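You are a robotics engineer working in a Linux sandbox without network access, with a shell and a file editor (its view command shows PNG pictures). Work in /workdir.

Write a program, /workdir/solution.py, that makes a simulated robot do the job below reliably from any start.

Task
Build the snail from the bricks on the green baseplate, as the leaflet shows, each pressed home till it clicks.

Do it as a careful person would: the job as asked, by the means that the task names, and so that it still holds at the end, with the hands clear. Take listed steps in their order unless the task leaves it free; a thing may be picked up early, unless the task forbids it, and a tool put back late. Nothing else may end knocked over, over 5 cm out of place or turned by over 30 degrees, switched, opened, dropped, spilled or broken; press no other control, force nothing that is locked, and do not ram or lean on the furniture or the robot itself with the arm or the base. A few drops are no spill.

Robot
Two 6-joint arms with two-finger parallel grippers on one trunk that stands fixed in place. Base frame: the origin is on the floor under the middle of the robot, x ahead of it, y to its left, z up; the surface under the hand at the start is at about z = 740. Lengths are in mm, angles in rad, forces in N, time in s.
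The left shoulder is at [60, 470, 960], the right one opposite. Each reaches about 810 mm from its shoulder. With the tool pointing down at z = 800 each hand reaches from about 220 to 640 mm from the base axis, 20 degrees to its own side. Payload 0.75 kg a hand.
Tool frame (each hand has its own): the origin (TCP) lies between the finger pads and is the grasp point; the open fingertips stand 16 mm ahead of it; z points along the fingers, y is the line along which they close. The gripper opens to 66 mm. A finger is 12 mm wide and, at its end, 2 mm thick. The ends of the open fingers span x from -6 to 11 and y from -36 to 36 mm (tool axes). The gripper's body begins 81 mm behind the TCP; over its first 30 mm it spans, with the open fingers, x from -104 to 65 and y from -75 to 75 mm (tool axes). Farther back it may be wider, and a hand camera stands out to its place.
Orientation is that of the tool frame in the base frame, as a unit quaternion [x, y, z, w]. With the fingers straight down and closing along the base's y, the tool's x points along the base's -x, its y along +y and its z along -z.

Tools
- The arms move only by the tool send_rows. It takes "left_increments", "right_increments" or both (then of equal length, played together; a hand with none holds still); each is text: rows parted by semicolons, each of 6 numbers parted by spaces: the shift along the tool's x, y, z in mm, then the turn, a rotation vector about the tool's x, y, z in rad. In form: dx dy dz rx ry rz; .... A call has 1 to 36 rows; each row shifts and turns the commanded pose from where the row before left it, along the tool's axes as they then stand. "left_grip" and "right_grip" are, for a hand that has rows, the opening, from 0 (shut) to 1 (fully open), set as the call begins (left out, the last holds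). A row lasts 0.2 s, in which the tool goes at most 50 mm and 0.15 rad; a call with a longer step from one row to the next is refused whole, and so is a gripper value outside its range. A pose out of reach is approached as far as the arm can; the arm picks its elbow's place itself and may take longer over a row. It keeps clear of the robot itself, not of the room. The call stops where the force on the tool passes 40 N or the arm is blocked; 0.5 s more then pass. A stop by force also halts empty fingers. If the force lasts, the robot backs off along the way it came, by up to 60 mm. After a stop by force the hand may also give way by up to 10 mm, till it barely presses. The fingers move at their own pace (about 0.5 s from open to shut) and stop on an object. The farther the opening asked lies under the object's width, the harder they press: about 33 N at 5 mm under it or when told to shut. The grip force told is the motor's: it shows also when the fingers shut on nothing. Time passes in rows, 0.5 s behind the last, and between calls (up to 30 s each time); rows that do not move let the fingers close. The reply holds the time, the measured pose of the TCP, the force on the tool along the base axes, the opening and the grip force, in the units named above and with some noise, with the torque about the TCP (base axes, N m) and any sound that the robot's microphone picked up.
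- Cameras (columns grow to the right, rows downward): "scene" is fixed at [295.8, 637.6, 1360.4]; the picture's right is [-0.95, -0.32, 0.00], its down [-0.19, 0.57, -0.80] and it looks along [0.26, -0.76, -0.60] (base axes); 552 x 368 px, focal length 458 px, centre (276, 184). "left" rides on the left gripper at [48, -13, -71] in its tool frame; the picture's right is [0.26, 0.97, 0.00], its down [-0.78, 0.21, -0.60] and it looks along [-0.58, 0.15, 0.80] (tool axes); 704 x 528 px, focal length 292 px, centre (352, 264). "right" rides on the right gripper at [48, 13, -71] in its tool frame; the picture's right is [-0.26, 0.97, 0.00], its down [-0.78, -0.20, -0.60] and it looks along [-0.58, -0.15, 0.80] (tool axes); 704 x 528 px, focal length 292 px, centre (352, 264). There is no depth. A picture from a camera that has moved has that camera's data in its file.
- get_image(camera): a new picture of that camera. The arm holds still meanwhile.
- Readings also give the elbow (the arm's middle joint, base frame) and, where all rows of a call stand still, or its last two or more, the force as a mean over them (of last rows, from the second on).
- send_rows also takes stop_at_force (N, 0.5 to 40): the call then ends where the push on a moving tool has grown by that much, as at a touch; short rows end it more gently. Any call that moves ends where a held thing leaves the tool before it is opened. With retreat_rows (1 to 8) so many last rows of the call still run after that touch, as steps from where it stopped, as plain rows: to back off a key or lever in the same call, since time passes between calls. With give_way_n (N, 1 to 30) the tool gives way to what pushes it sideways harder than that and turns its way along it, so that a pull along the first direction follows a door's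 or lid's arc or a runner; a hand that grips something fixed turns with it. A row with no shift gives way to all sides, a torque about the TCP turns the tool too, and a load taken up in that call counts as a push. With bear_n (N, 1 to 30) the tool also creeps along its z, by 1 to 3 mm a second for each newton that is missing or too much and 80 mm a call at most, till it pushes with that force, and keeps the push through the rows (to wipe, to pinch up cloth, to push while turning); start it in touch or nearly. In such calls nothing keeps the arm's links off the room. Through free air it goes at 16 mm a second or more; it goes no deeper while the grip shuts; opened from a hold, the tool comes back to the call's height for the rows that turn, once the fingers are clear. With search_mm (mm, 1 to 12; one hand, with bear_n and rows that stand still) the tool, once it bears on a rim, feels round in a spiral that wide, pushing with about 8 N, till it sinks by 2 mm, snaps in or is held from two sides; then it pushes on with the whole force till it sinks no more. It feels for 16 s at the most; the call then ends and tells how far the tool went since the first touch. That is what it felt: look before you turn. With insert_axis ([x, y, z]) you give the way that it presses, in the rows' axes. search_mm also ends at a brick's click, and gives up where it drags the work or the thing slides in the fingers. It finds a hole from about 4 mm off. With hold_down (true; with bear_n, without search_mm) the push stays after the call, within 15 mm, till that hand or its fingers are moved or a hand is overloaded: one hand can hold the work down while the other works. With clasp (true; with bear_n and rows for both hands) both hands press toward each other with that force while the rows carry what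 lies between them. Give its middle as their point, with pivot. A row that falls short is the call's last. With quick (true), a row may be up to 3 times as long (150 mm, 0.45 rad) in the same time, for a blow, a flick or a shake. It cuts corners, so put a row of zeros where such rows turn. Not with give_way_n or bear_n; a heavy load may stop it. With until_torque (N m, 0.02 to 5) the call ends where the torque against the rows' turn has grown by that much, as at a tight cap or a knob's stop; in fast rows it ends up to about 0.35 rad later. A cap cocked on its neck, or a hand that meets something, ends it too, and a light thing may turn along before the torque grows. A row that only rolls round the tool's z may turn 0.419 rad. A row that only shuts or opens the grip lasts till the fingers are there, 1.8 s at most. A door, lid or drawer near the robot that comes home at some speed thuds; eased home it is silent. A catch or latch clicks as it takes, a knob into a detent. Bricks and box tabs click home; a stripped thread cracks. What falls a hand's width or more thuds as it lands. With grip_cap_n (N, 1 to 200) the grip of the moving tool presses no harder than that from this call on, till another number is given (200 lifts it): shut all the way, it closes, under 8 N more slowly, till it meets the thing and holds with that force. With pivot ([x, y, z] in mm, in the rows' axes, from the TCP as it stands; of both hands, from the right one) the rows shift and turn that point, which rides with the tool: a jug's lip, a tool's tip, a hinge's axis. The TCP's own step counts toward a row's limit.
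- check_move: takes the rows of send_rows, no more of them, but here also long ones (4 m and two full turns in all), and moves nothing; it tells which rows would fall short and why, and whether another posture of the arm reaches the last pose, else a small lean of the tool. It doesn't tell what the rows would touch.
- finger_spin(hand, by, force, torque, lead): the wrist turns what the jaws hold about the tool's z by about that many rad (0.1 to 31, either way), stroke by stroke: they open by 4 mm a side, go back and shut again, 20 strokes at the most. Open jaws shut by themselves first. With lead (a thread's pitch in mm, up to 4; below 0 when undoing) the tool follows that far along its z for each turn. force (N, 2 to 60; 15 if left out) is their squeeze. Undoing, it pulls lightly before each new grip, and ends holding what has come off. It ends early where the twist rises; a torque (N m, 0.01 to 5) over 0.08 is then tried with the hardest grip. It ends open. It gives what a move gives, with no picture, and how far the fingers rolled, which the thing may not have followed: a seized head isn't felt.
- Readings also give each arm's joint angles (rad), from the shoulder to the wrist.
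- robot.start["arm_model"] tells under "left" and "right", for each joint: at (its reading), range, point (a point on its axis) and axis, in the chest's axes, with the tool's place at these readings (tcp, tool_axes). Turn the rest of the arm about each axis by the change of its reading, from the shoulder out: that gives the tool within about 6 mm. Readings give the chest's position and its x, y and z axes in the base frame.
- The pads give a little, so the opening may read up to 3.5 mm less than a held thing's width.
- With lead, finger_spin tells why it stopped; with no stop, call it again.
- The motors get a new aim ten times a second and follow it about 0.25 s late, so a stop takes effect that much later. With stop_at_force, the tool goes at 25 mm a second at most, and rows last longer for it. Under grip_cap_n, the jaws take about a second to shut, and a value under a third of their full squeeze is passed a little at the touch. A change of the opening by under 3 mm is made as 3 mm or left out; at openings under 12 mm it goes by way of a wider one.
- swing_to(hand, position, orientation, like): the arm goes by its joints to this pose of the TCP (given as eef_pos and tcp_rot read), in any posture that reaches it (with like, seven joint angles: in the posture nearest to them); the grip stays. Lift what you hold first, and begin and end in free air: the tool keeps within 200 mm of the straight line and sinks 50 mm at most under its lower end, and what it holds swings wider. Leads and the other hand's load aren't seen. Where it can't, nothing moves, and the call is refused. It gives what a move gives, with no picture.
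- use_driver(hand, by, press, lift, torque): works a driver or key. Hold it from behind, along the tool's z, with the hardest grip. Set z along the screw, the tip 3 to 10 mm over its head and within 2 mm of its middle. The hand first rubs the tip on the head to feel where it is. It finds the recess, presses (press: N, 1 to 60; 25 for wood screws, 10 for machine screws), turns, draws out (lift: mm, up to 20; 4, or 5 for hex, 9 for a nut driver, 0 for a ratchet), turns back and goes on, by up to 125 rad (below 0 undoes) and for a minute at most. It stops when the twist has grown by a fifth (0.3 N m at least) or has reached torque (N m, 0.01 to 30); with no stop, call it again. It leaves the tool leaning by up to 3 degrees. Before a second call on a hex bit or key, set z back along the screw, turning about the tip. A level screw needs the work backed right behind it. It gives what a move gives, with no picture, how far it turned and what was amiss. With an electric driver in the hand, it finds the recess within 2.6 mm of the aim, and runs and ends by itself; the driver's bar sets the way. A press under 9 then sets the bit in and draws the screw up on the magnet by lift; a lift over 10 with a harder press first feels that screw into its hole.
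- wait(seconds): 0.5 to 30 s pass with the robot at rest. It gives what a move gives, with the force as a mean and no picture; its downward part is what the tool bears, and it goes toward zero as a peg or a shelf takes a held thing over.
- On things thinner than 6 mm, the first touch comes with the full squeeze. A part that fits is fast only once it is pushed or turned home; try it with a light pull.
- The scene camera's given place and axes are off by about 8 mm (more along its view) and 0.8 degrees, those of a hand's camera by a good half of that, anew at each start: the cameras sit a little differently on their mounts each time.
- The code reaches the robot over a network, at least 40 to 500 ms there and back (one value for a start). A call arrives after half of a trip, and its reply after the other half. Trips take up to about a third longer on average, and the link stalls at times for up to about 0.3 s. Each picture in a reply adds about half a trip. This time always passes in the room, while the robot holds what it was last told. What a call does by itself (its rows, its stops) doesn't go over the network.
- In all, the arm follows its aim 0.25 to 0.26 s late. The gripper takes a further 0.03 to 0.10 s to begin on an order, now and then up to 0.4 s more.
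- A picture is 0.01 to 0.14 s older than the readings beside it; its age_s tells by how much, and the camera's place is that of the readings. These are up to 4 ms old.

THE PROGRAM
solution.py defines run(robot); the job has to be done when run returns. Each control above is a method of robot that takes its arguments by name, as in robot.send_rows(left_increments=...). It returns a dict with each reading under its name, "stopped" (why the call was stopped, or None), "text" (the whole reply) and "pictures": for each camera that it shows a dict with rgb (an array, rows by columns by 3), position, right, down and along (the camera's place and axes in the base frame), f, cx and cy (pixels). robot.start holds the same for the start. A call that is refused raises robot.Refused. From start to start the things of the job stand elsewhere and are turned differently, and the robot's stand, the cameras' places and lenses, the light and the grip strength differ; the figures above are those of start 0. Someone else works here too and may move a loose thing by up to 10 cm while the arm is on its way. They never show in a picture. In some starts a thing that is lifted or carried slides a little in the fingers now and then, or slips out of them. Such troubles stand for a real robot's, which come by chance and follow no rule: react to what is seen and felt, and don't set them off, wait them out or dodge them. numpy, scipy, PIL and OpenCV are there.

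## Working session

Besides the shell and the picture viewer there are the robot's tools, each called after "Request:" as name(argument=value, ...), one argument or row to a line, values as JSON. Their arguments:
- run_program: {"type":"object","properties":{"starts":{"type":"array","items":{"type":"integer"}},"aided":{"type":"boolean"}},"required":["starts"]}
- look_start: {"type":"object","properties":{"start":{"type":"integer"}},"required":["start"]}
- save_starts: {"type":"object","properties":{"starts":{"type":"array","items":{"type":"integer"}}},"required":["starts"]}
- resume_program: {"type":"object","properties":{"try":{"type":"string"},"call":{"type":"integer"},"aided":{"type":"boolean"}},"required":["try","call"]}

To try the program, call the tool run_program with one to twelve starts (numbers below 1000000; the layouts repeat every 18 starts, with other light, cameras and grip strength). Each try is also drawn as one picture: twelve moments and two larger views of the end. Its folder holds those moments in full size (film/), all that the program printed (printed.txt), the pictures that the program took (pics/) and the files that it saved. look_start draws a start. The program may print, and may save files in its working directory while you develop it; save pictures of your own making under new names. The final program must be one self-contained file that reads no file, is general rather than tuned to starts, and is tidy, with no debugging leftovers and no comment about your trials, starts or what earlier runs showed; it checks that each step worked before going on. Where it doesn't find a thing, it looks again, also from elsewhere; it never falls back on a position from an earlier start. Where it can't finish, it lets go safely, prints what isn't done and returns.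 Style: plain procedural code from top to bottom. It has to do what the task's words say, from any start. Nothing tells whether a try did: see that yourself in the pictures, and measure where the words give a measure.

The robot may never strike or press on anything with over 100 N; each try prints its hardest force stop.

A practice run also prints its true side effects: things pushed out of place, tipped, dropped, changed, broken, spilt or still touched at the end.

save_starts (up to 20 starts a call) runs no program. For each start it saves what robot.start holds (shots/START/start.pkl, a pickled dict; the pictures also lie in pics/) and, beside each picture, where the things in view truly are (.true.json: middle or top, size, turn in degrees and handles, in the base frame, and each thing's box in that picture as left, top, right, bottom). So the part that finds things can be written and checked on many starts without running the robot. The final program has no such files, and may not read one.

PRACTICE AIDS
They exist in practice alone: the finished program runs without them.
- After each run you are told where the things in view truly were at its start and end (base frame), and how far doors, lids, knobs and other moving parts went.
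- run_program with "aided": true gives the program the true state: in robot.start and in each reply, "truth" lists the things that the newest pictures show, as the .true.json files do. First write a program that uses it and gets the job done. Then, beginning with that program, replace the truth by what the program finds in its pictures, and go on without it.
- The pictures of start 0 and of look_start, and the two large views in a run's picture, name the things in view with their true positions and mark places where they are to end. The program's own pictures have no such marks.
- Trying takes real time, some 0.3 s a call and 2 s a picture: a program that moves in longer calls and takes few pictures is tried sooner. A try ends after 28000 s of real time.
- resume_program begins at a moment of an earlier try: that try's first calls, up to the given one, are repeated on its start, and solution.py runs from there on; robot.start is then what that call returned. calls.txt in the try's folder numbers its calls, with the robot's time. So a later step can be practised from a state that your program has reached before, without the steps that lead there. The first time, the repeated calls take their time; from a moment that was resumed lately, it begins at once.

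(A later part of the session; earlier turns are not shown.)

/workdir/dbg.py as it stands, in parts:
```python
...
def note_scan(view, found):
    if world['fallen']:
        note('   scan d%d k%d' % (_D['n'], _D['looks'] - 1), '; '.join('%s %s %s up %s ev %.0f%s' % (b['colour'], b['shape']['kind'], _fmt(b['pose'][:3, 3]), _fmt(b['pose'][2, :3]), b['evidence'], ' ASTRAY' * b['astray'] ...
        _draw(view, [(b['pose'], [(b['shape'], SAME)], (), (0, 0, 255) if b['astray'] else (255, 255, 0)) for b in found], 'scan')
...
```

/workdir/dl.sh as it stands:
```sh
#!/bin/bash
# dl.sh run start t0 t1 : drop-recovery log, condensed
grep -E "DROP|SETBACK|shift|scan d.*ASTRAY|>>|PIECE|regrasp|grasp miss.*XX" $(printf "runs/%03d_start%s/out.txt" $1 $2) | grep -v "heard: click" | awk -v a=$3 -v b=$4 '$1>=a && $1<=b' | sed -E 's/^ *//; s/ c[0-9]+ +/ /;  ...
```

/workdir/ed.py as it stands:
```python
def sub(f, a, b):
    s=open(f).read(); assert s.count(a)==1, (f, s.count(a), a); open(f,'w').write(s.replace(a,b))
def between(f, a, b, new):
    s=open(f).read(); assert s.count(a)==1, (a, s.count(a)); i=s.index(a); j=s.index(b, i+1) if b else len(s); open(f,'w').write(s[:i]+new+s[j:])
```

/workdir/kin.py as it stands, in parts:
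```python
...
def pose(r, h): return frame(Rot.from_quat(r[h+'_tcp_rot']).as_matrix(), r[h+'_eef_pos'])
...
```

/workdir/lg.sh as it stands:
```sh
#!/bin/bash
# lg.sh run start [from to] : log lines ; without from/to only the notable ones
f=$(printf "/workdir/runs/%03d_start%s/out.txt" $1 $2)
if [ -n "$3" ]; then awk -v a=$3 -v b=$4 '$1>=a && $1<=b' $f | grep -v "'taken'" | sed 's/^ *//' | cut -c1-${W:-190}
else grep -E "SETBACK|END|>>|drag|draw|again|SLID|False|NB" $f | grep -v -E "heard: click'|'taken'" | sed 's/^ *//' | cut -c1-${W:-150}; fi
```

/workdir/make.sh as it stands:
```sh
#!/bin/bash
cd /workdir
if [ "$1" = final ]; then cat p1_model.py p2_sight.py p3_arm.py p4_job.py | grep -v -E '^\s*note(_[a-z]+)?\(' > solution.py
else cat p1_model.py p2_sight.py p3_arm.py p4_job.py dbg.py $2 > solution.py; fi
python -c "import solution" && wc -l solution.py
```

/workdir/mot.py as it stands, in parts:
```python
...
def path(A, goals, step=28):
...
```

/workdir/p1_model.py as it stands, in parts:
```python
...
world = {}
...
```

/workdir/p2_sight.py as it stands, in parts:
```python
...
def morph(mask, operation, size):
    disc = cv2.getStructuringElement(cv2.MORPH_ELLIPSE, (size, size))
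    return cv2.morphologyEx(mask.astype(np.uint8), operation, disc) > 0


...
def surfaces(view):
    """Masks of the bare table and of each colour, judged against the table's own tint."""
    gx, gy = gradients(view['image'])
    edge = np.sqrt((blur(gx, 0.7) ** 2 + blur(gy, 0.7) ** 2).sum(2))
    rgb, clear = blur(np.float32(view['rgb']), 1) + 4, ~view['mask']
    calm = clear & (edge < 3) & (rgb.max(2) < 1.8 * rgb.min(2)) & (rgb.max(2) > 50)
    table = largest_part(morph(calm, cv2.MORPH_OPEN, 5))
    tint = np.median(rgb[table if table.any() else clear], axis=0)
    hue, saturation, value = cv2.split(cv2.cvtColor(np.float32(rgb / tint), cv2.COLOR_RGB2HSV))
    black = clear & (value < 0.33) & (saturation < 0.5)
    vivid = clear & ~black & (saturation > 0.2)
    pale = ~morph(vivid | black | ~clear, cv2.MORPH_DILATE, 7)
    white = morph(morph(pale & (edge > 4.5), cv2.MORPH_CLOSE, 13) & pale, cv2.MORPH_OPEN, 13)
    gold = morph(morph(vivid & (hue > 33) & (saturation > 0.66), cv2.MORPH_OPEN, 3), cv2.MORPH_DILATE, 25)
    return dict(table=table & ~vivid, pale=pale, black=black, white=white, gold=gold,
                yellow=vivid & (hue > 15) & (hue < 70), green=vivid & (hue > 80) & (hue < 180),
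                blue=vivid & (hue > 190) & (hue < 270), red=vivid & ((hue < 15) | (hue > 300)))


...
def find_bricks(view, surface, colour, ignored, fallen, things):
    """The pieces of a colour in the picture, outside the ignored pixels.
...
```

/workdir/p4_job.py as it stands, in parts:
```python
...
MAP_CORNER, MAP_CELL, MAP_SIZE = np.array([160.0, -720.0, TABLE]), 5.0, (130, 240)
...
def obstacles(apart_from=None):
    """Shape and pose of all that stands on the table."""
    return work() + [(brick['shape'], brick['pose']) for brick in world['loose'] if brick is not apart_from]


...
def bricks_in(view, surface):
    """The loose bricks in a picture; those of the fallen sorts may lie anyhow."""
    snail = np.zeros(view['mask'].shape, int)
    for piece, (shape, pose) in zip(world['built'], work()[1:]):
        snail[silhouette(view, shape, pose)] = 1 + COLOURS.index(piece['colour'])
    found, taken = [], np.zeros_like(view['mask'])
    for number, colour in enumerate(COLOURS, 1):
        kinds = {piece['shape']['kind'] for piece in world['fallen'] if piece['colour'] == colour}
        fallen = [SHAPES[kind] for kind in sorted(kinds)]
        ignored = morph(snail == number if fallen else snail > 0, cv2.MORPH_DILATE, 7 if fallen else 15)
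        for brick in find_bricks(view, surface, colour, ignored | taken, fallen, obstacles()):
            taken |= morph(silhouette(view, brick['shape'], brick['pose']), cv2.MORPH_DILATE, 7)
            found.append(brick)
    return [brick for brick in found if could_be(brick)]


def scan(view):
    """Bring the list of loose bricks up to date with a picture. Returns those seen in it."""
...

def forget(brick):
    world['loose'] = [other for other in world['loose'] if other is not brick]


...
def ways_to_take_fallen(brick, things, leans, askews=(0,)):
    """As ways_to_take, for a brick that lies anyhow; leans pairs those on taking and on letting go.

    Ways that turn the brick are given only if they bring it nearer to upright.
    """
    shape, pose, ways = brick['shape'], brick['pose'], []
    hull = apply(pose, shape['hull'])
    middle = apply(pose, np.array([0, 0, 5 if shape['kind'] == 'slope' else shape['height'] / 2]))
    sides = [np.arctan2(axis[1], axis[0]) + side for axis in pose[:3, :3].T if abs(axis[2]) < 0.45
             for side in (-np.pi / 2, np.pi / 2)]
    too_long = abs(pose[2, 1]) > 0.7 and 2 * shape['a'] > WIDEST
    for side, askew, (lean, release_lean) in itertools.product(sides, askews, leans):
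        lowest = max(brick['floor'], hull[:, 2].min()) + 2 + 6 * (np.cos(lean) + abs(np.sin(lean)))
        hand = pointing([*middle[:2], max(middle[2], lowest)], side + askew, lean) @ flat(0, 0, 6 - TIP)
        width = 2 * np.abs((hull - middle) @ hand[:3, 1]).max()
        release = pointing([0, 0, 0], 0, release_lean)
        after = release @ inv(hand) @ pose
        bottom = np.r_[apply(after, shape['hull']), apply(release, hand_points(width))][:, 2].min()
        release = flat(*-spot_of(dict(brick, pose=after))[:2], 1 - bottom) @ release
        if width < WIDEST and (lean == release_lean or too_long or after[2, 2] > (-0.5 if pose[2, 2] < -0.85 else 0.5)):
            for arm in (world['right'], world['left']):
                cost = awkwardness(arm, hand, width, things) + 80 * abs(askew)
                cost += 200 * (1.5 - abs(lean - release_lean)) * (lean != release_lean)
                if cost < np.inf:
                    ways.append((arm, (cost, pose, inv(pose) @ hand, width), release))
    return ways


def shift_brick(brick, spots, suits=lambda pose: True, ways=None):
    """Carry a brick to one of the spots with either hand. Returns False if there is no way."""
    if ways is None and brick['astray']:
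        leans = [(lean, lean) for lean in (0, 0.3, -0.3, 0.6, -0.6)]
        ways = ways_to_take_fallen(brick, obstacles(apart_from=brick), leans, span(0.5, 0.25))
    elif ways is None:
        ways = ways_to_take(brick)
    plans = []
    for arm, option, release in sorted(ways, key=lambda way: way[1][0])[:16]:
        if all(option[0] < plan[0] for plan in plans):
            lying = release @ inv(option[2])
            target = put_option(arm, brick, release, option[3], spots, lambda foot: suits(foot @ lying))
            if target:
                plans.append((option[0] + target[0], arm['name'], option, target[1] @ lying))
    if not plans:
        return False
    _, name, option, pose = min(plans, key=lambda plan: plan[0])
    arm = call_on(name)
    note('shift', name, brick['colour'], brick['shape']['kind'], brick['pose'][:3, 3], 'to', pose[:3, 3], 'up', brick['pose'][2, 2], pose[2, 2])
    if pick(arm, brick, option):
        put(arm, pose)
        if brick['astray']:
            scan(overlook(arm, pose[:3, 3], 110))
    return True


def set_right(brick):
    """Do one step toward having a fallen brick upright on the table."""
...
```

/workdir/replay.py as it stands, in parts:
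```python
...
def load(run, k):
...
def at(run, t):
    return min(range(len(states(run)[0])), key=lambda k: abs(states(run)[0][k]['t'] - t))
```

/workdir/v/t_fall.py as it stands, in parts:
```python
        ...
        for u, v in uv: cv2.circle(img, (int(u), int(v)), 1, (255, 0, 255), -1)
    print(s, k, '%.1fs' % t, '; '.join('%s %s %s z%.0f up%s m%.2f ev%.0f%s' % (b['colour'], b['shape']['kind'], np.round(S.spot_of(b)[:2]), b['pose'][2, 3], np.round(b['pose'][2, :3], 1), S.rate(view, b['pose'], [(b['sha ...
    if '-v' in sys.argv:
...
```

Request:
run_program(
  starts=[0,2,5,9,10,13],
  aided=true,
)

```text
start 0: the program ran to its end; ended at 2391 s after 1359 calls; force stops 1, the hardest at 40 N; side effects: none; picture: runs/034_start0/film.png
truly, at the start (base frame, mm): green base plate middle [528.0, -85.0, 745.0], turned 89.0 degrees; yellow two-by-two sloped brick middle [422.0, -338.0, 752.0], turned -4.0 degrees; yellow two-by-four brick middle [396.0, 85.0, 752.0], turned -80.0 degrees; yellow two-by-four brick middle [510.0, -346.0, 752.0], turned 68.0 degrees; red two-by-three brick middle [485.0, 58.0, 752.0], turned 89.0 degrees; red two-by-three brick middle [432.0, -50.0, 752.0], turned 151.0 degrees; yellow two-by-two brick middle [497.0, 224.0, 752.0], turned 24.0 degrees; red two-by-two brick middle [369.0, -30.0, 752.0], turned 168.0 degrees; white two-by-two brick middle [533.0, -262.0, 752.0], turned 180.0 degrees; blue two-by-two brick middle [494.0, 169.0, 752.0], turned -98.0 degrees; yellow two-by-three brick middle [671.0, -372.0, 752.0], turned 66.0 degrees; red two-by-two sloped brick middle [537.0, 72.0, 752.0], turned -157.0 degrees; blue two-by-two brick middle [679.0, 220.0, 752.0], turned -57.0 degrees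; blue two-by-two sloped brick middle [642.0, -100.0, 752.0], turned -23.0 degrees; blue two-by-two building plate middle [602.0, -225.0, 745.0], turned 7.0 degrees; yellow two-by-two building plate middle [389.0, -152.0, 745.0], turned -83.0 degrees
truly, at the end (base frame, mm): green base plate middle [448.0, -225.0, 745.0], turned 34.0 degrees; yellow two-by-two sloped brick middle [381.0, -269.0, 758.0], turned -146.0 degrees; yellow two-by-four brick middle [474.0, -207.0, 758.0], turned -146.0 degrees; yellow two-by-four brick middle [421.0, -242.0, 758.0], turned 34.0 degrees; red two-by-three brick middle [441.0, -229.0, 777.0], turned 34.0 degrees; red two-by-three brick middle [401.0, -256.0, 777.0], turned -146.0 degrees; yellow two-by-two brick middle [488.0, -198.0, 777.0], turned -146.0 degrees; red two-by-two brick middle [394.0, -260.0, 797.0], turned 124.0 degrees; white two-by-two brick middle [421.0, -242.0, 797.0], turned 124.0 degrees; blue two-by-two brick middle [448.0, -225.0, 797.0], turned -146.0 degrees; yellow two-by-three brick middle [494.0, -194.0, 797.0], turned 34.0 degrees; red two-by-two sloped brick middle [394.0, -260.0, 816.0], turned -146.0 degrees; blue two-by-two brick middle [421.0, -243.0, 816.0], turned -146.0 degrees; blue two-by-two sloped brick middle [448.0, -225.0, 816.0], turned 34.0 degrees; blue two-by-two building plate middle [678.0, -81.0, 756.0], turned 122.0 degrees; yellow two-by-two building plate middle [379.0, -386.0, 745.0], turned -76.0 degrees
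Not built in: blue plate
Not built in: yellow plate
Not built in: black round
Not built in: black round

start 2: the program ran to its end; ended at 2369 s after 1367 calls; force stops 0; side effects: none; picture: runs/034_start2/film.png
truly, at the start (base frame, mm): green base plate middle [515.0, -185.0, 745.0], turned 83.0 degrees; yellow two-by-two sloped brick middle [652.0, -256.0, 752.0], turned -5.0 degrees; yellow two-by-four brick middle [452.0, 80.0, 752.0], turned -146.0 degrees; yellow two-by-four brick middle [505.0, -399.0, 752.0], turned 173.0 degrees; red two-by-three brick middle [393.0, 160.0, 752.0], turned 134.0 degrees; red two-by-three brick middle [630.0, -75.0, 752.0], turned -106.0 degrees; yellow two-by-two brick middle [480.0, -45.0, 752.0], turned -117.0 degrees; red two-by-two brick middle [593.0, 132.0, 752.0], turned -103.0 degrees; white two-by-two brick middle [635.0, -337.0, 752.0], turned 104.0 degrees; blue two-by-two brick middle [555.0, -39.0, 752.0], turned -155.0 degrees; yellow two-by-three brick middle [400.0, -26.0, 752.0], turned 84.0 degrees; red two-by-two sloped brick middle [389.0, -127.0, 752.0], turned -13.0 degrees; blue two-by-two brick middle [566.0, 20.0, 752.0], turned 113.0 degrees; blue two-by-two sloped brick middle [563.0, -452.0, 752.0], turned -3.0 degrees; blue two-by-two building plate middle [423.0, -489.0, 745.0], turned 0.0 degrees; yellow two-by-two building plate middle [388.0, -289.0, 745.0], turned -146.0 degrees
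truly, at the end (base frame, mm): green base plate middle [457.0, -260.0, 745.0], turned 29.0 degrees; yellow two-by-two sloped brick middle [386.0, -299.0, 758.0], turned -151.0 degrees; yellow two-by-four brick middle [485.0, -245.0, 758.0], turned -151.0 degrees; yellow two-by-four brick middle [429.0, -276.0, 758.0], turned -151.0 degrees; red two-by-three brick middle [450.0, -264.0, 777.0], turned -151.0 degrees; red two-by-three brick middle [407.0, -287.0, 777.0], turned -151.0 degrees; yellow two-by-two brick middle [499.0, -237.0, 777.0], turned 119.0 degrees; red two-by-two brick middle [400.0, -291.0, 797.0], turned -151.0 degrees; white two-by-two brick middle [429.0, -276.0, 797.0], turned 119.0 degrees; blue two-by-two brick middle [457.0, -260.0, 797.0], turned -151.0 degrees; yellow two-by-three brick middle [506.0, -233.0, 797.0], turned -151.0 degrees; red two-by-two sloped brick middle [400.0, -291.0, 816.0], turned -151.0 degrees; blue two-by-two brick middle [428.0, -276.0, 816.0], turned 119.0 degrees; blue two-by-two sloped brick middle [457.0, -260.0, 820.0], turned 29.0 degrees; blue two-by-two building plate middle [597.0, -4.0, 756.0], turned 138.0 degrees; yellow two-by-two building plate middle [372.0, -214.0, 745.0], turned -146.0 degrees
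Not built in: blue plate
Not built in: yellow plate
Not built in: black round
Not built in: black round

start 5: the program ran to its end; ended at 1864 s after 1034 calls; force stops 1, the hardest at 42 N; side effects: none; picture: runs/034_start5/film.png
truly, at the start (base frame, mm): green base plate middle [517.0, -57.0, 745.0], turned 33.0 degrees; yellow two-by-two sloped brick middle [478.0, -217.0, 752.0], turned -136.0 degrees; yellow two-by-four brick middle [336.0, 107.0, 752.0], turned 95.0 degrees; yellow two-by-four brick middle [304.0, -180.0, 752.0], turned -86.0 degrees; red two-by-three brick middle [552.0, 213.0, 752.0], turned 87.0 degrees; red two-by-three brick middle [374.0, 28.0, 752.0], turned 100.0 degrees; yellow two-by-two brick middle [532.0, 83.0, 752.0], turned 31.0 degrees; red two-by-two brick middle [277.0, 53.0, 752.0], turned 164.0 degrees; white two-by-two brick middle [384.0, -186.0, 752.0], turned 52.0 degrees; blue two-by-two brick middle [313.0, -40.0, 752.0], turned -141.0 degrees; yellow two-by-three brick middle [403.0, -414.0, 752.0], turned -162.0 degrees; red two-by-two sloped brick middle [482.0, 168.0, 752.0], turned -158.0 degrees; blue two-by-two brick middle [418.0, 100.0, 752.0], turned -88.0 degrees; blue two-by-two sloped brick middle [368.0, -122.0, 752.0], turned -86.0 degrees; blue two-by-two building plate middle [321.0, -308.0, 745.0], turned 85.0 degrees; yellow two-by-two building plate middle [309.0, -102.0, 745.0], turned -59.0 degrees
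truly, at the end (base frame, mm): green base plate middle [470.0, -255.0, 745.0], turned 40.0 degrees; yellow two-by-two sloped brick middle [409.0, -306.0, 758.0], turned -140.0 degrees; yellow two-by-four brick middle [495.0, -235.0, 758.0], turned 40.0 degrees; yellow two-by-four brick middle [446.0, -276.0, 758.0], turned -140.0 degrees; red two-by-three brick middle [464.0, -261.0, 777.0], turned 39.0 degrees; red two-by-three brick middle [427.0, -291.0, 777.0], turned 39.0 degrees; yellow two-by-two brick middle [507.0, -225.0, 777.0], turned 40.0 degrees; red two-by-two brick middle [421.0, -296.0, 797.0], turned 40.0 degrees; white two-by-two brick middle [486.0, -286.0, 766.0], turned -113.0 degrees; blue two-by-two brick middle [313.0, -40.0, 752.0], turned -141.0 degrees; yellow two-by-three brick middle [403.0, -414.0, 752.0], turned -162.0 degrees; red two-by-two sloped brick middle [482.0, 168.0, 752.0], turned -158.0 degrees; blue two-by-two brick middle [418.0, 100.0, 752.0], turned -88.0 degrees; blue two-by-two sloped brick middle [368.0, -122.0, 752.0], turned -86.0 degrees; blue two-by-two building plate middle [321.0, -308.0, 745.0], turned 85.0 degrees; yellow two-by-two building plate middle [309.0, -102.0, 745.0], turned -59.0 degrees
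Not built in: white 2x2
Not built in: blue 2x2
Not built in: yellow 2x3
Not built in: red slope
Not built in: blue 2x2
Not built in: blue slope
Not built in: blue plate
Not built in: yellow plate
Not built in: black round
Not built in: black round

start 9: the program crashed; ended at 2372 s after 1188 calls; force stops 0; side effects: none; picture: runs/034_start9/film.png
truly, at the start (base frame, mm): green base plate middle [547.0, -5.0, 745.0], turned 174.0 degrees; yellow two-by-two sloped brick middle [516.0, -487.0, 752.0], turned 162.0 degrees; yellow two-by-four brick middle [357.0, -118.0, 752.0], turned 44.0 degrees; yellow two-by-four brick middle [338.0, -420.0, 752.0], turned 99.0 degrees; red two-by-three brick middle [480.0, -104.0, 752.0], turned -49.0 degrees; red two-by-three brick middle [446.0, -289.0, 752.0], turned 175.0 degrees; yellow two-by-two brick middle [617.0, 98.0, 752.0], turned 167.0 degrees; red two-by-two brick middle [361.0, 81.0, 752.0], turned 54.0 degrees; white two-by-two brick middle [546.0, -191.0, 752.0], turned 83.0 degrees; blue two-by-two brick middle [451.0, 159.0, 752.0], turned -48.0 degrees; yellow two-by-three brick middle [487.0, -216.0, 752.0], turned -13.0 degrees; red two-by-two sloped brick middle [482.0, 94.0, 752.0], turned -81.0 degrees; blue two-by-two brick middle [336.0, -22.0, 752.0], turned 68.0 degrees; blue two-by-two sloped brick middle [615.0, -244.0, 752.0], turned -5.0 degrees; blue two-by-two building plate middle [463.0, -352.0, 745.0], turned 12.0 degrees; yellow two-by-two building plate middle [337.0, -245.0, 745.0], turned 126.0 degrees
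truly, at the end (base frame, mm): green base plate middle [462.0, -255.0, 745.0], turned 174.0 degrees; yellow two-by-two sloped brick middle [382.0, -246.0, 758.0], turned 174.0 degrees; yellow two-by-four brick middle [430.0, -251.0, 758.0], turned -6.0 degrees; yellow two-by-four brick middle [493.0, -258.0, 758.0], turned -6.0 degrees; red two-by-three brick middle [454.0, -254.0, 777.0], turned 174.0 degrees; red two-by-three brick middle [406.0, -249.0, 777.0], turned 174.0 degrees; yellow two-by-two brick middle [509.0, -260.0, 777.0], turned 84.0 degrees; red two-by-two brick middle [398.0, -248.0, 797.0], turned -6.0 degrees; white two-by-two brick middle [430.0, -251.0, 797.0], turned 84.0 degrees; blue two-by-two brick middle [462.0, -255.0, 797.0], turned -96.0 degrees; yellow two-by-three brick middle [517.0, -261.0, 797.0], turned 174.0 degrees; red two-by-two sloped brick middle [398.0, -248.0, 816.0], turned 174.0 degrees; blue two-by-two brick middle [430.0, -251.0, 816.0], turned 84.0 degrees; blue two-by-two sloped brick middle [462.0, -255.0, 816.0], turned -6.0 degrees; blue two-by-two building plate middle [430.0, -252.0, 829.0], turned -6.0 degrees; yellow two-by-two building plate middle [525.0, -262.0, 809.0], turned 84.0 degrees
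Traceback (most recent call last):
  File "solution.py", line 2072, in run
    try: _run(robot)
         ~~~~^^^^^^^
  File "solution.py", line 2008, in run
    if not add_piece(piece):
           ~~~~~~~~~^^^^^^^
  File "solution.py", line 1961, in add_piece
    if work_on(piece, vantages):
       ~~~~~~~^^^^^^^^^^^^^^^^^
  File "solution.py", line 1944, in work_on
    if not pick(call_on('right'), brick, option):
           ~~~~^^^^^^^^^^^^^^^^^^^^^^^^^^^^^^^^^
  File "solution.py", line 2079, in pick
    ok = _pick(arm, brick, option)
  File "solution.py", line 1391, in pick
    note('pick', arm['name'], seen['colour'], seen['shape']['kind'], pose[:3, 3], 'off', change, 'lean', norm(grasp[:2, 2]), 'cost', cost, 'ASTRAY' * seen['astray'])
                                                                                                                                           ~~~~~~~~~^~~~~~~~~~~~~~~~
TypeError: can't multiply sequence by non-int of type 'numpy.bool'

start 10: the program ran to its end; ended at 344 s after 155 calls; force stops 0; side effects: none; picture: runs/034_start10/film.png
truly, at the start (base frame, mm): green base plate middle [379.0, -121.0, 745.0], turned 12.0 degrees; yellow two-by-two sloped brick middle [327.0, -483.0, 752.0], turned -25.0 degrees; yellow two-by-four brick middle [380.0, 126.0, 752.0], turned -4.0 degrees; yellow two-by-four brick middle [364.0, -328.0, 752.0], turned -134.0 degrees; red two-by-three brick middle [536.0, 96.0, 752.0], turned 6.0 degrees; red two-by-three brick middle [534.0, -97.0, 752.0], turned 162.0 degrees; yellow two-by-two brick middle [515.0, 164.0, 752.0], turned -58.0 degrees; red two-by-two brick middle [400.0, -7.0, 752.0], turned -146.0 degrees; white two-by-two brick middle [422.0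, -236.0, 752.0], turned -82.0 degrees; blue two-by-two brick middle [490.0, -234.0, 752.0], turned 152.0 degrees; yellow two-by-three brick middle [315.0, -235.0, 752.0], turned -107.0 degrees; red two-by-two sloped brick middle [269.0, 61.0, 752.0], turned -98.0 degrees; blue two-by-two brick middle [402.0, 187.0, 752.0], turned 67.0 degrees; blue two-by-two sloped brick middle [455.0, -414.0, 752.0], turned 79.0 degrees; yellow two-by-two building plate middle [514.0, -296.0, 745.0], turned 89.0 degrees; black round brick middle [407.0, 74.0, 752.0], turned -4.0 degrees
truly, at the end (base frame, mm): green base plate middle [378.0, -124.0, 745.0], turned 12.0 degrees; yellow two-by-two sloped brick middle [300.0, -140.0, 758.0], turned -168.0 degrees; yellow two-by-four brick middle [380.0, 126.0, 752.0], turned -4.0 degrees; yellow two-by-four brick middle [386.0, -245.0, 756.0], turned -95.0 degrees; red two-by-three brick middle [536.0, 96.0, 752.0], turned 6.0 degrees; red two-by-three brick middle [534.0, -97.0, 752.0], turned 162.0 degrees; yellow two-by-two brick middle [515.0, 164.0, 752.0], turned -58.0 degrees; red two-by-two brick middle [400.0, -7.0, 752.0], turned -146.0 degrees; white two-by-two brick middle [423.0, -236.0, 752.0], turned -83.0 degrees; blue two-by-two brick middle [490.0, -234.0, 752.0], turned 152.0 degrees; yellow two-by-three brick middle [312.0, -235.0, 752.0], turned -109.0 degrees; red two-by-two sloped brick middle [269.0, 61.0, 752.0], turned -98.0 degrees; blue two-by-two brick middle [402.0, 187.0, 752.0], turned 67.0 degrees; blue two-by-two sloped brick middle [455.0, -414.0, 752.0], turned 79.0 degrees; blue two-by-two building plate middle [491.0, -485.0, 745.0], turned 10.0 degrees; yellow two-by-two building plate middle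 [514.0, -296.0, 745.0], turned 89.0 degrees
Not built in: yellow 2x4
Not built in: yellow 2x4
Not built in: red 2x3
Not built in: red 2x3
Not built in: yellow 2x2
Not built in: red 2x2
Not built in: white 2x2
Not built in: blue 2x2
Not built in: yellow 2x3
Not built in: red slope
Not built in: blue 2x2
Not built in: blue slope
Not built in: blue plate
Not built in: yellow plate
Not built in: black round
Not built in: black round

start 13: the program ran to its end; ended at 2079 s after 1159 calls; force stops 1, the hardest at 40 N; side effects: snail on the floor; picture: runs/034_start13/film.png
truly, at the start (base frame, mm): green base plate middle [447.0, -61.0, 745.0], turned 83.0 degrees; yellow two-by-two sloped brick middle [619.0, -295.0, 752.0], turned 156.0 degrees; yellow two-by-four brick middle [511.0, 188.0, 752.0], turned 31.0 degrees; yellow two-by-four brick middle [567.0, -170.0, 752.0], turned 66.0 degrees; red two-by-three brick middle [605.0, -77.0, 752.0], turned 152.0 degrees; red two-by-three brick middle [360.0, -236.0, 752.0], turned -15.0 degrees; yellow two-by-two brick middle [434.0, 129.0, 752.0], turned -119.0 degrees; red two-by-two brick middle [564.0, 3.0, 752.0], turned 34.0 degrees; white two-by-two brick middle [554.0, -266.0, 752.0], turned -132.0 degrees; blue two-by-two brick middle [322.0, -106.0, 752.0], turned -117.0 degrees; yellow two-by-three brick middle [434.0, -237.0, 752.0], turned 170.0 degrees; red two-by-two sloped brick middle [348.0, 80.0, 752.0], turned -90.0 degrees; blue two-by-two brick middle [411.0, 214.0, 752.0], turned -7.0 degrees; blue two-by-two sloped brick middle [338.0, -175.0, 752.0], turned -72.0 degrees; blue two-by-two building plate middle [594.0, -354.0, 745.0], turned 83.0 degrees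; yellow two-by-two building plate middle [438.0, -343.0, 745.0], turned 35.0 degrees
truly, at the end (base frame, mm): green base plate middle [405.0, -230.0, 745.0], turned 59.0 degrees; yellow two-by-two sloped brick middle [364.0, -299.0, 758.0], turned -121.0 degrees; yellow two-by-four brick middle [421.0, -202.0, 758.0], turned -121.0 degrees; yellow two-by-four brick middle [388.0, -257.0, 758.0], turned -121.0 degrees; red two-by-three brick middle [401.0, -237.0, 777.0], turned 59.0 degrees; red two-by-three brick middle [376.0, -278.0, 777.0], turned -121.0 degrees; yellow two-by-two brick middle [429.0, -189.0, 777.0], turned -121.0 degrees; red two-by-two brick middle [372.0, -285.0, 796.0], turned 59.0 degrees; white two-by-two brick middle [388.0, -257.0, 797.0], turned -121.0 degrees; blue two-by-two brick middle [405.0, -230.0, 797.0], turned -121.0 degrees; yellow two-by-three brick middle [433.0, -182.0, 797.0], turned -121.0 degrees; blue two-by-two brick middle [411.0, 214.0, 752.0], turned -7.0 degrees; blue two-by-two sloped brick middle [338.0, -175.0, 752.0], turned -72.0 degrees; blue two-by-two building plate middle [594.0, -354.0, 745.0], turned 83.0 degrees; yellow two-by-two building plate middle [477.0, -406.0, 745.0], turned 52.0 degrees; black round brick middle [594.0, 86.0, 752.0], turned -76.0 degrees
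Not built in: red slope
Not built in: blue 2x2
Not built in: blue slope
Not built in: blue plate
Not built in: yellow plate
Not built in: black round
Not built in: black round
```

```bash
cd /workdir && for s in 0 2 5 9 10 13; do echo "== $s drops: $(grep -c 'DROP [a-z]* [0-9a-z]* share' runs/034_start$s/out.txt)"; grep -E "SETBACK" runs/034_start$s/out.txt | grep -v "on purpose" | sed -E 's/^ *([0-9]+) c[0-9]+ SETBACK /\1 /' | awk '{t=$1; $1=""; c[$0]++; if(!($0 in f)) f[$0]=t; l[$0]=t} END {for (k in c) print "   ", c[k], k, f[k], l[k]}'; done; ./dl.sh 34 10 150 350 | head -30
```

```text
== 0 drops: 7
    5  a fallen brick cannot be reached 1778 2276
    1  the brick is not where it was 1483 1483
    8  no such brick is seen 168 2380
== 2 drops: 7
    7  a fallen brick cannot be reached 1805 2311
    1  the brick is not where it was 93 93
    5  no such brick is seen 2040 2360
== 5 drops: 5
    12  no such brick is seen 1216 1854
== 9 drops: 9
== 10 drops: 1
    12  a fallen brick cannot be reached 174 333
== 13 drops: 3
    12  no such brick is seen 1430 2066
159 DROP yellow 2x4 share 0.50 lean -0.30 [344 -225 812]
163 SETBACK dropped on purpose
168 scan d5 k22 yellow 2x4 [371 -240 765] up [0.0 0.5 -0.8] ev 167 ASTRAY
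174 scan d6 k23 yellow 2x4 [370 -241 766] up [0.0 0.6 -0.8] ev 176 ASTRAY
174 SETBACK a fallen brick cannot be reached
184 scan d7 k24 yellow 2x4 [372 -242 763] up [0.1 -0.3 -0.9] ev 154 ASTRAY
189 scan d8 k25 yellow 2x4 [370 -241 766] up [0.0 0.6 -0.8] ev 175 ASTRAY
189 SETBACK a fallen brick cannot be reached
198 scan d9 k26 yellow 2x4 [372 -242 763] up [0.1 -0.3 -0.9] ev 155 ASTRAY
205 scan d10 k27 yellow 2x4 [370 -241 766] up [0.0 0.6 -0.8] ev 174 ASTRAY
205 SETBACK a fallen brick cannot be reached
214 scan d11 k28 yellow 2x4 [372 -242 763] up [0.1 -0.3 -0.9] ev 151 ASTRAY
219 scan d12 k29 yellow 2x4 [372 -243 760] up [0.2 -0.2 -1.0] ev 138 ASTRAY
219 SETBACK a fallen brick cannot be reached
229 scan d13 k30 yellow 2x4 [372 -242 763] up [0.1 -0.3 -0.9] ev 153 ASTRAY
233 scan d14 k31 yellow 2x4 [370 -241 766] up [0.0 0.6 -0.8] ev 176 ASTRAY
233 SETBACK a fallen brick cannot be reached
243 scan d15 k32 yellow 2x4 [372 -242 763] up [0.1 -0.3 -0.9] ev 156 ASTRAY
247 scan d16 k33 yellow 2x4 [370 -241 766] up [0.0 0.6 -0.8] ev 174 ASTRAY
247 SETBACK a fallen brick cannot be reached
257 scan d17 k34 yellow 2x4 [372 -242 763] up [0.1 -0.3 -0.9] ev 154 ASTRAY
262 scan d18 k35 yellow 2x4 [370 -241 766] up [0.0 0.6 -0.8] ev 177 ASTRAY
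262 SETBACK a fallen brick cannot be reached
271 scan d19 k36 yellow 2x4 [372 -242 763] up [0.1 -0.3 -0.9] ev 154 ASTRAY
276 scan d20 k37 yellow 2x4 [370 -241 766] up [0.0 0.6 -0.8] ev 172 ASTRAY
276 SETBACK a fallen brick cannot be reached
286 scan d21 k38 yellow 2x4 [372 -242 763] up [0.1 -0.3 -0.9] ev 152 ASTRAY
290 scan d22 k39 yellow 2x4 [370 -241 766] up [0.0 0.6 -0.8] ev 176 ASTRAY
290 SETBACK a fallen brick cannot be reached
300 scan d23 k40 yellow 2x4 [372 -242 763] up [0.1 -0.3 -0.9] ev 154 ASTRAY
```

```bash
cd /workdir && grep -n "PIECE" runs/034_start2/out.txt | tail -3; grep -c "heard: click" runs/034_start2/out.txt; t0=$(grep "PIECE 12" runs/034_start2/out.txt | awk '{print $1}'); t1=$(grep "PIECE 13" runs/034_start2/out.txt | awk '{print $1}'); W=170 ./lg.sh 34 2 $t0 $((t1+60)) | grep -v nudge | tail -42
```

```text
259:  1414 c814 === PIECE 11 blue 2x2
282:  1537 c890 === PIECE 12 blue slope
290:  1589 c911 === PIECE 13 blue plate
12
1537 c890    d115 k150 rel [-0.2 0.2 0.6 -0.0 -0.0 -0.0] base [460.6 -256.9 742.0 29.0] held left 0.76 0.80 
1537 c890 === PIECE 12 blue slope
1541 c893 pick right blue slope [568.4 -447.8 742.8] off [-0.8 0.8 0.7 0.0 0.0 -0.0] lean 0.00 cost 0.42 
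1548 c897 grasp miss [1.5 1.3 0.9] width 30.60
1552 c899 DROP blue slope share 1.00 lean 0.00 [457.0 -259.0 873.3]
1556 c901 SETBACK dropped on purpose
1561 c905    scan d116 k152 blue slope [457.3 -258.7 817.9] up [0.6 -0.0 0.8] ev 34 ASTRAY
1573 c907    scan d117 k153 blue slope [460.5 -256.3 810.8] up [-0.1 0.0 1.0] ev 54 ASTRAY
1589 c911    d118 k154 rel [2.0 0.0 3.4 -0.1 0.8 0.1] base [460.4 -256.6 741.9 29.0] held left 0.78 0.77 
1589 c911 === PIECE 13 blue plate
1594 c914 pick right blue plate [427.9 -485.3 742.7] off [-1.6 1.2 1.9 0.0 0.0 0.0] lean 0.00 cost 0.34 
1600 c918 grasp miss [0.1 -0.2 2.2] width 30.90
1604 c920 DROP blue plate share 0.30 lean 0.30 [429.2 -420.4 883.2]
1608 c922 SETBACK dropped on purpose
1614 c926    scan d119 k156 blue plate [417.4 -412.0 752.1] up [-0.0 0.0 -1.0] ev 75 ASTRAY
1617 c928    scan d120 k157 blue plate [417.2 -413.6 751.1] up [-0.0 -0.0 -1.0] ev 93 ASTRAY
1617 c928 shift right blue plate [417.2 -413.6 751.1] to [669.1 -153.4 757.1] up -1.00 -0.05
1626 c931    scan d121 k158 blue plate [418.6 -412.8 752.1] up [-0.0 0.0 -1.0] ev 81 ASTRAY
1626 c931 pick right blue plate [418.6 -412.8 752.1] off [1.4 0.9 1.1 0.0 0.0 -0.0] lean 0.67 cost 40.44 ASTRAY
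1632 c935 grasp miss [-0.3 0.2 0.1] width 30.60
```

```bash
cd /workdir && ./dl.sh 34 2 1640 1900 | head -24; echo; ./dl.sh 34 0 1640 1830 | head -24; echo; ./dl.sh 34 5 1150 1260 | head; echo; ./dl.sh 34 13 1280 1440 | head -20
```

```text
1653 scan d122 k159 blue plate [697 -141 751] up [-0.0 -0.0 -1.0] ev 66 ASTRAY
1653 shift right blue plate [669 -153 757] to [418 13.4 757] up -0.05 -0.05
1660 scan d123 k160 blue plate [694 -142 752] up [-0.0 -0.0 -1.0] ev 80 ASTRAY
1660 shift right blue plate [694 -142 752] to [588 -371 757] up -1.00 -0.08
1664 scan d124 k161 blue plate [692 -142 752] up [-0.0 -0.0 -1.0] ev 82 ASTRAY
1696 scan d125 k162 blue plate [590 -347 750] up [0.1 0.0 -1.0] ev 58 ASTRAY
1696 shift right blue plate [590 -347 750] to [657 -153 757] up -0.99 -0.08
1705 scan d126 k163 blue plate [591 -350 752] up [0.0 0.0 -1.0] ev 74 ASTRAY
1734 scan d127 k164 blue plate [662 -148 756] up [0.0 1.0 -0.0] ev 72 ASTRAY
1734 shift right blue plate [662 -148 756] to [406 1.4 757] up -0.03 -0.03
1741 scan d128 k165 blue plate [659 -150 757] up [-0.0 1.0 0.0] ev 82 ASTRAY
1765 scan d129 k166 blue plate [412 11.9 750] up [-0.3 -0.0 -1.0] ev 58 ASTRAY
1772 shift left blue plate [412 11.9 750] to [597 6.1 756] up -0.96 0.22
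1779 scan d130 k167 blue plate [418 16.0 751] up [0.0 0.0 -1.0] ev 80 ASTRAY
1805 scan d131 k168 blue plate [600 1.8 755] up [0.0 1.0 -0.0] ev 73 ASTRAY
1805 SETBACK a fallen brick cannot be reached
1810 scan d132 k169 blue plate [599 1.9 755] up [0.0 1.0 -0.0] ev 69 ASTRAY
1816 SETBACK a fallen brick cannot be reached

1715 === PIECE 13 blue plate
1729 DROP blue plate share 0.50 lean 0.00 [506 -242 887]
1731 >> ['heard: thud']
1733 SETBACK dropped on purpose
1737 scan d139 k181 blue plate [533 -295 751] up [-0.0 -0.0 -1.0] ev 83 ASTRAY
1739 shift right blue plate [533 -295 751] to [669 -93.7 757] up -1.00 -0.06
1749 scan d141 k183 blue plate [533 -296 751] up [0.0 -0.0 -1.0] ev 78 ASTRAY
1778 scan d142 k184 blue plate [674 -93.2 755] up [0.0 1.0 -0.0] ev 66 ASTRAY
1778 SETBACK a fallen brick cannot be reached
1784 scan d143 k185 blue plate [674 -93.5 755] up [0.0 1.0 -0.0] ev 67 ASTRAY
1787 SETBACK a fallen brick cannot be reached

1216 SETBACK no such brick is seen

1430 SETBACK no such brick is seen
```

```bash
cd /workdir && grep -E "DROP|thud" runs/034_start13/out.txt | tail -4; grep -E "DROP|thud" runs/034_start5/out.txt | tail -2; t=$(grep DROP runs/034_start5/out.txt | tail -1 | awk '{print $1}'); ./make.sh dev; python - <<EOF
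import replay, cv2, numpy as np, solution as S
k0 = replay.at('runs/034_start5', $t + 10)
tiles = []
for k in (k0, k0 + 1):
    arm, view = replay.load('runs/034_start5', k)
    s = S.surfaces(view)
    img = view['rgb'][..., ::-1].copy()
    m = img.copy(); m[s['white']] = (255, 0, 255)
    tiles.append(np.vstack([img, m])); print(k, view['t'])
cv2.imwrite('v/a.jpg', np.hstack(tiles))
EOF
```

```text
   206 c92 DROP yellow slope share 1.00 lean -0.30 [381.2 -274.0 819.9]
   585 c286 DROP red 2x3 share 1.00 lean 0.30 [380.1 -264.0 829.8]
  1228 c695 DROP red slope share 0.90 lean -0.30 [363.7 -246.9 875.9]
  1230 c696    >> ['heard: thud, thud, thud, thud']
   827 c470 DROP red 2x2 share 1.00 lean 0.30 [419.3 -295.6 853.3]
  1025 c570 DROP white 2x2 share 0.90 lean 0.00 [429.0 -284.0 850.1]
2073 solution.py
107 1035.9
108 1042.6
```

View /workdir/v/a.jpg

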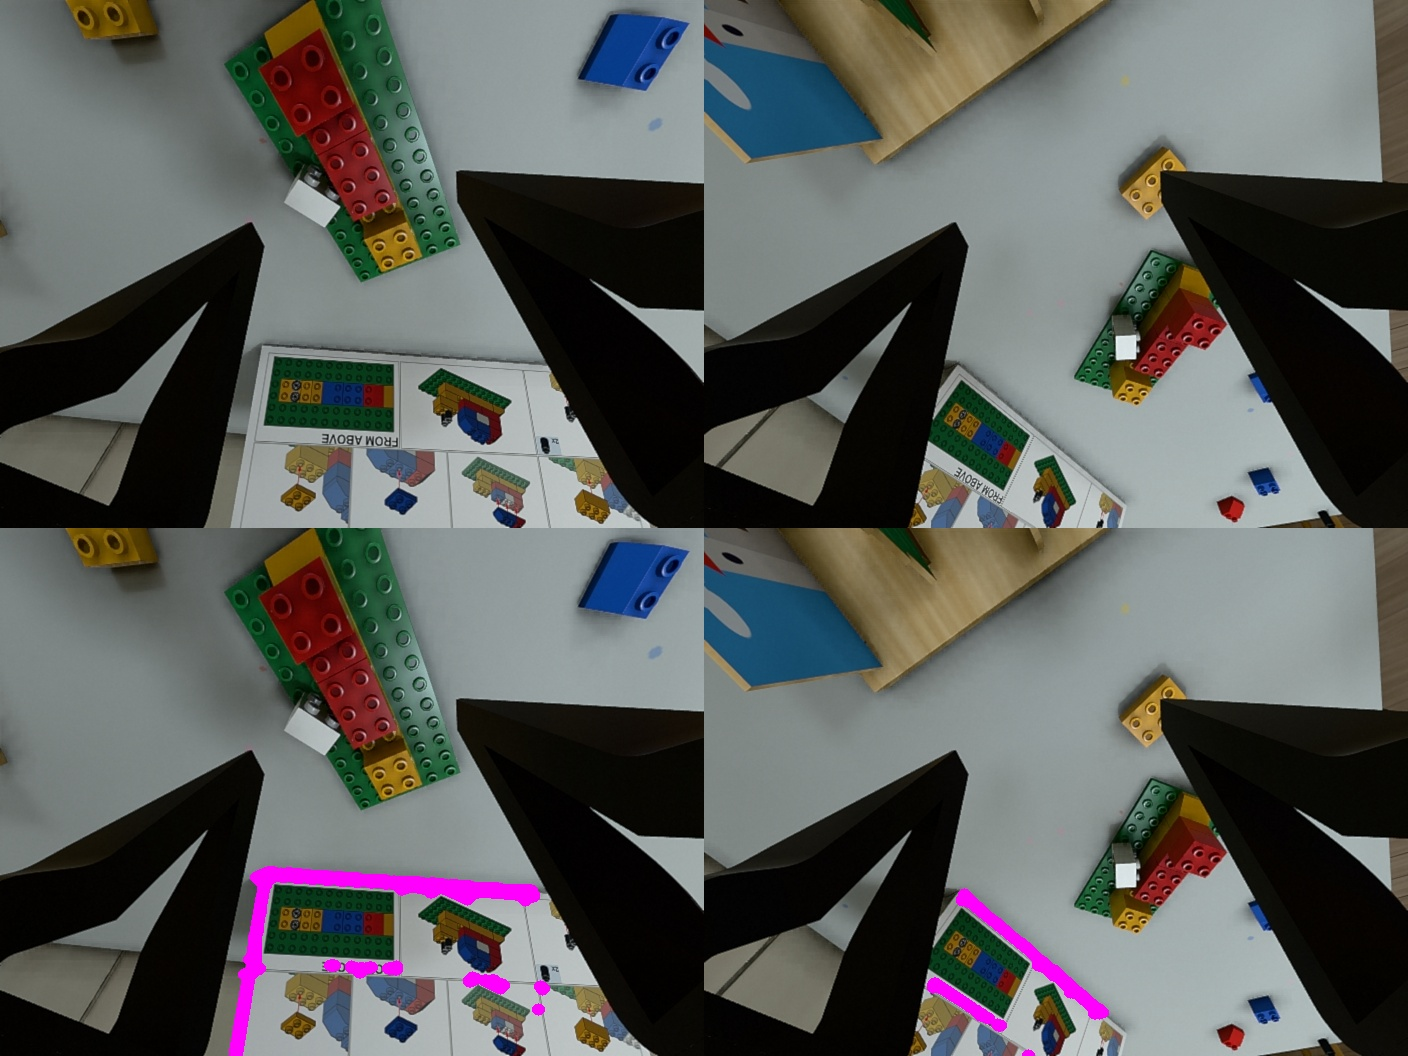

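```bash
cd /workdir && cat > v/e14.py <<'EOF'
import sys; sys.path.insert(0, '/workdir')
from ed import *
f = 'p4_job.py'
sub(f, "'ASTRAY' * seen['astray'])", "'ASTRAY' * bool(seen['astray']))")
sub(f, '''                forget(brick)
                world['on_place'] = piece
''', '''                forget(brick)
                world.update(clicked=False, on_place=piece)
''')
sub(f, '''    sides = [np.arctan2(axis[1], axis[0]) + side for axis in pose[:3, :3].T if abs(axis[2]) < 0.45
             for side in (-np.pi / 2, np.pi / 2)]
''', '''    sides = [(np.arctan2(y, x) + side, abs(z)) for x, y, z in pose[:3, :3].T if abs(z) < 0.72
             for side in (-np.pi / 2, np.pi / 2)]
''')
sub(f, '''    for side, askew, (lean, release_lean) in itertools.product(sides, askews, leans):
''', '''    for (side, slant), askew, (lean, release_lean) in itertools.product(sides, askews, leans):
        if lean != release_lean and slant > 0.45:
            continue
''')
sub(f, "things) + 80 * abs(askew)", "things) + 80 * abs(askew) + 200 * slant ** 2")
sub(f, "for lean in (0, 0.3, -0.3, 0.6, -0.6)]", "for lean in (0, 0.3, -0.3, 0.6, -0.6, 0.78, -0.72)]")
sub(f, '''        for brick in find_bricks(view, surface, colour, ignored | taken, fallen, obstacles()):
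''', '''        if colour == 'white' and fallen:
            surface = dict(surface, white=surface['white'] | surface['smooth'])
        for brick in find_bricks(view, surface, colour, ignored | taken, fallen, obstacles()):
''')
f = 'p2_sight.py'
sub(f, '''    return dict(table=table & ~vivid, pale=pale, black=black, white=white, gold=gold,
''', '''    smooth = morph(clear & ~vivid & ~black & ~morph(table, cv2.MORPH_DILATE, 5), cv2.MORPH_OPEN, 9)
    return dict(table=table & ~vivid, pale=pale, black=black, white=white, smooth=smooth, gold=gold,
''')
EOF
python v/e14.py && ./make.sh dev && sed -i "s/ASTRAY' \* b\['astray'\]/ASTRAY' * bool(b['astray'])/" dbg.py && sed -i "s/'\*' \* b\['astray'\]/'*' * bool(b['astray'])/" v/t_fall.py && ./make.sh dev && python v/t_fall.py 34 5:107 5:108 5:109 5:110 5:111 5:112 5:113 5:114 -f
cat > v/t_set.py <<'EOF'
import sys; sys.path.insert(0, '/workdir')
import numpy as np, replay, solution as S, time
for a in sys.argv[2:]:
    s, k = map(int, a.split(':'))
    arm, view = replay.load('runs/%03d_start%d' % (int(sys.argv[1]), s), k)
    S.world['room'] = np.full(S.MAP_SIZE[::-1], 50.); S.world['beyond'] = np.zeros(S.MAP_SIZE[::-1])
    S.call_on = lambda n: S.world[n]
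    S.pick = lambda *a: False
    S.note = lambda *a: print('   ', *(np.round(x, 2) if not isinstance(x, str) else x for x in a))
    S.scan(view)
    for b in [b for b in S.world['loose'] if b['astray']]:
        t = time.time()
        try: S.set_right(b)
        except S.Setback as e: print('   ', e)
        print(a, '%.1fs' % (time.time() - t))
EOF
python v/t_set.py 34 0:184 2:168 10:23
```

```text
2078 solution.py
2078 solution.py
5 107 1.6s white 2x2 [ 483. -287.] z768 up[-0.  1. -0.] m0.64 ev15*
5 108 2.8s 
5 109 5.5s 
5 110 5.8s 
5 111 4.5s 
5 112 1.5s 
5 113 0.9s 
5 114 0.7s 
    shift right blue plate [674.35 -93.23 755.72] to [515.51  12.84 756.96] up -0.03 -0.03
0:184 0.4s
    shift left blue plate [599.98   1.79 755.03] to [ 370.59 -137.13  756.94] up -0.02 -0.02
2:168 2.2s
    a fallen brick cannot be reached
10:23 0.2s
```

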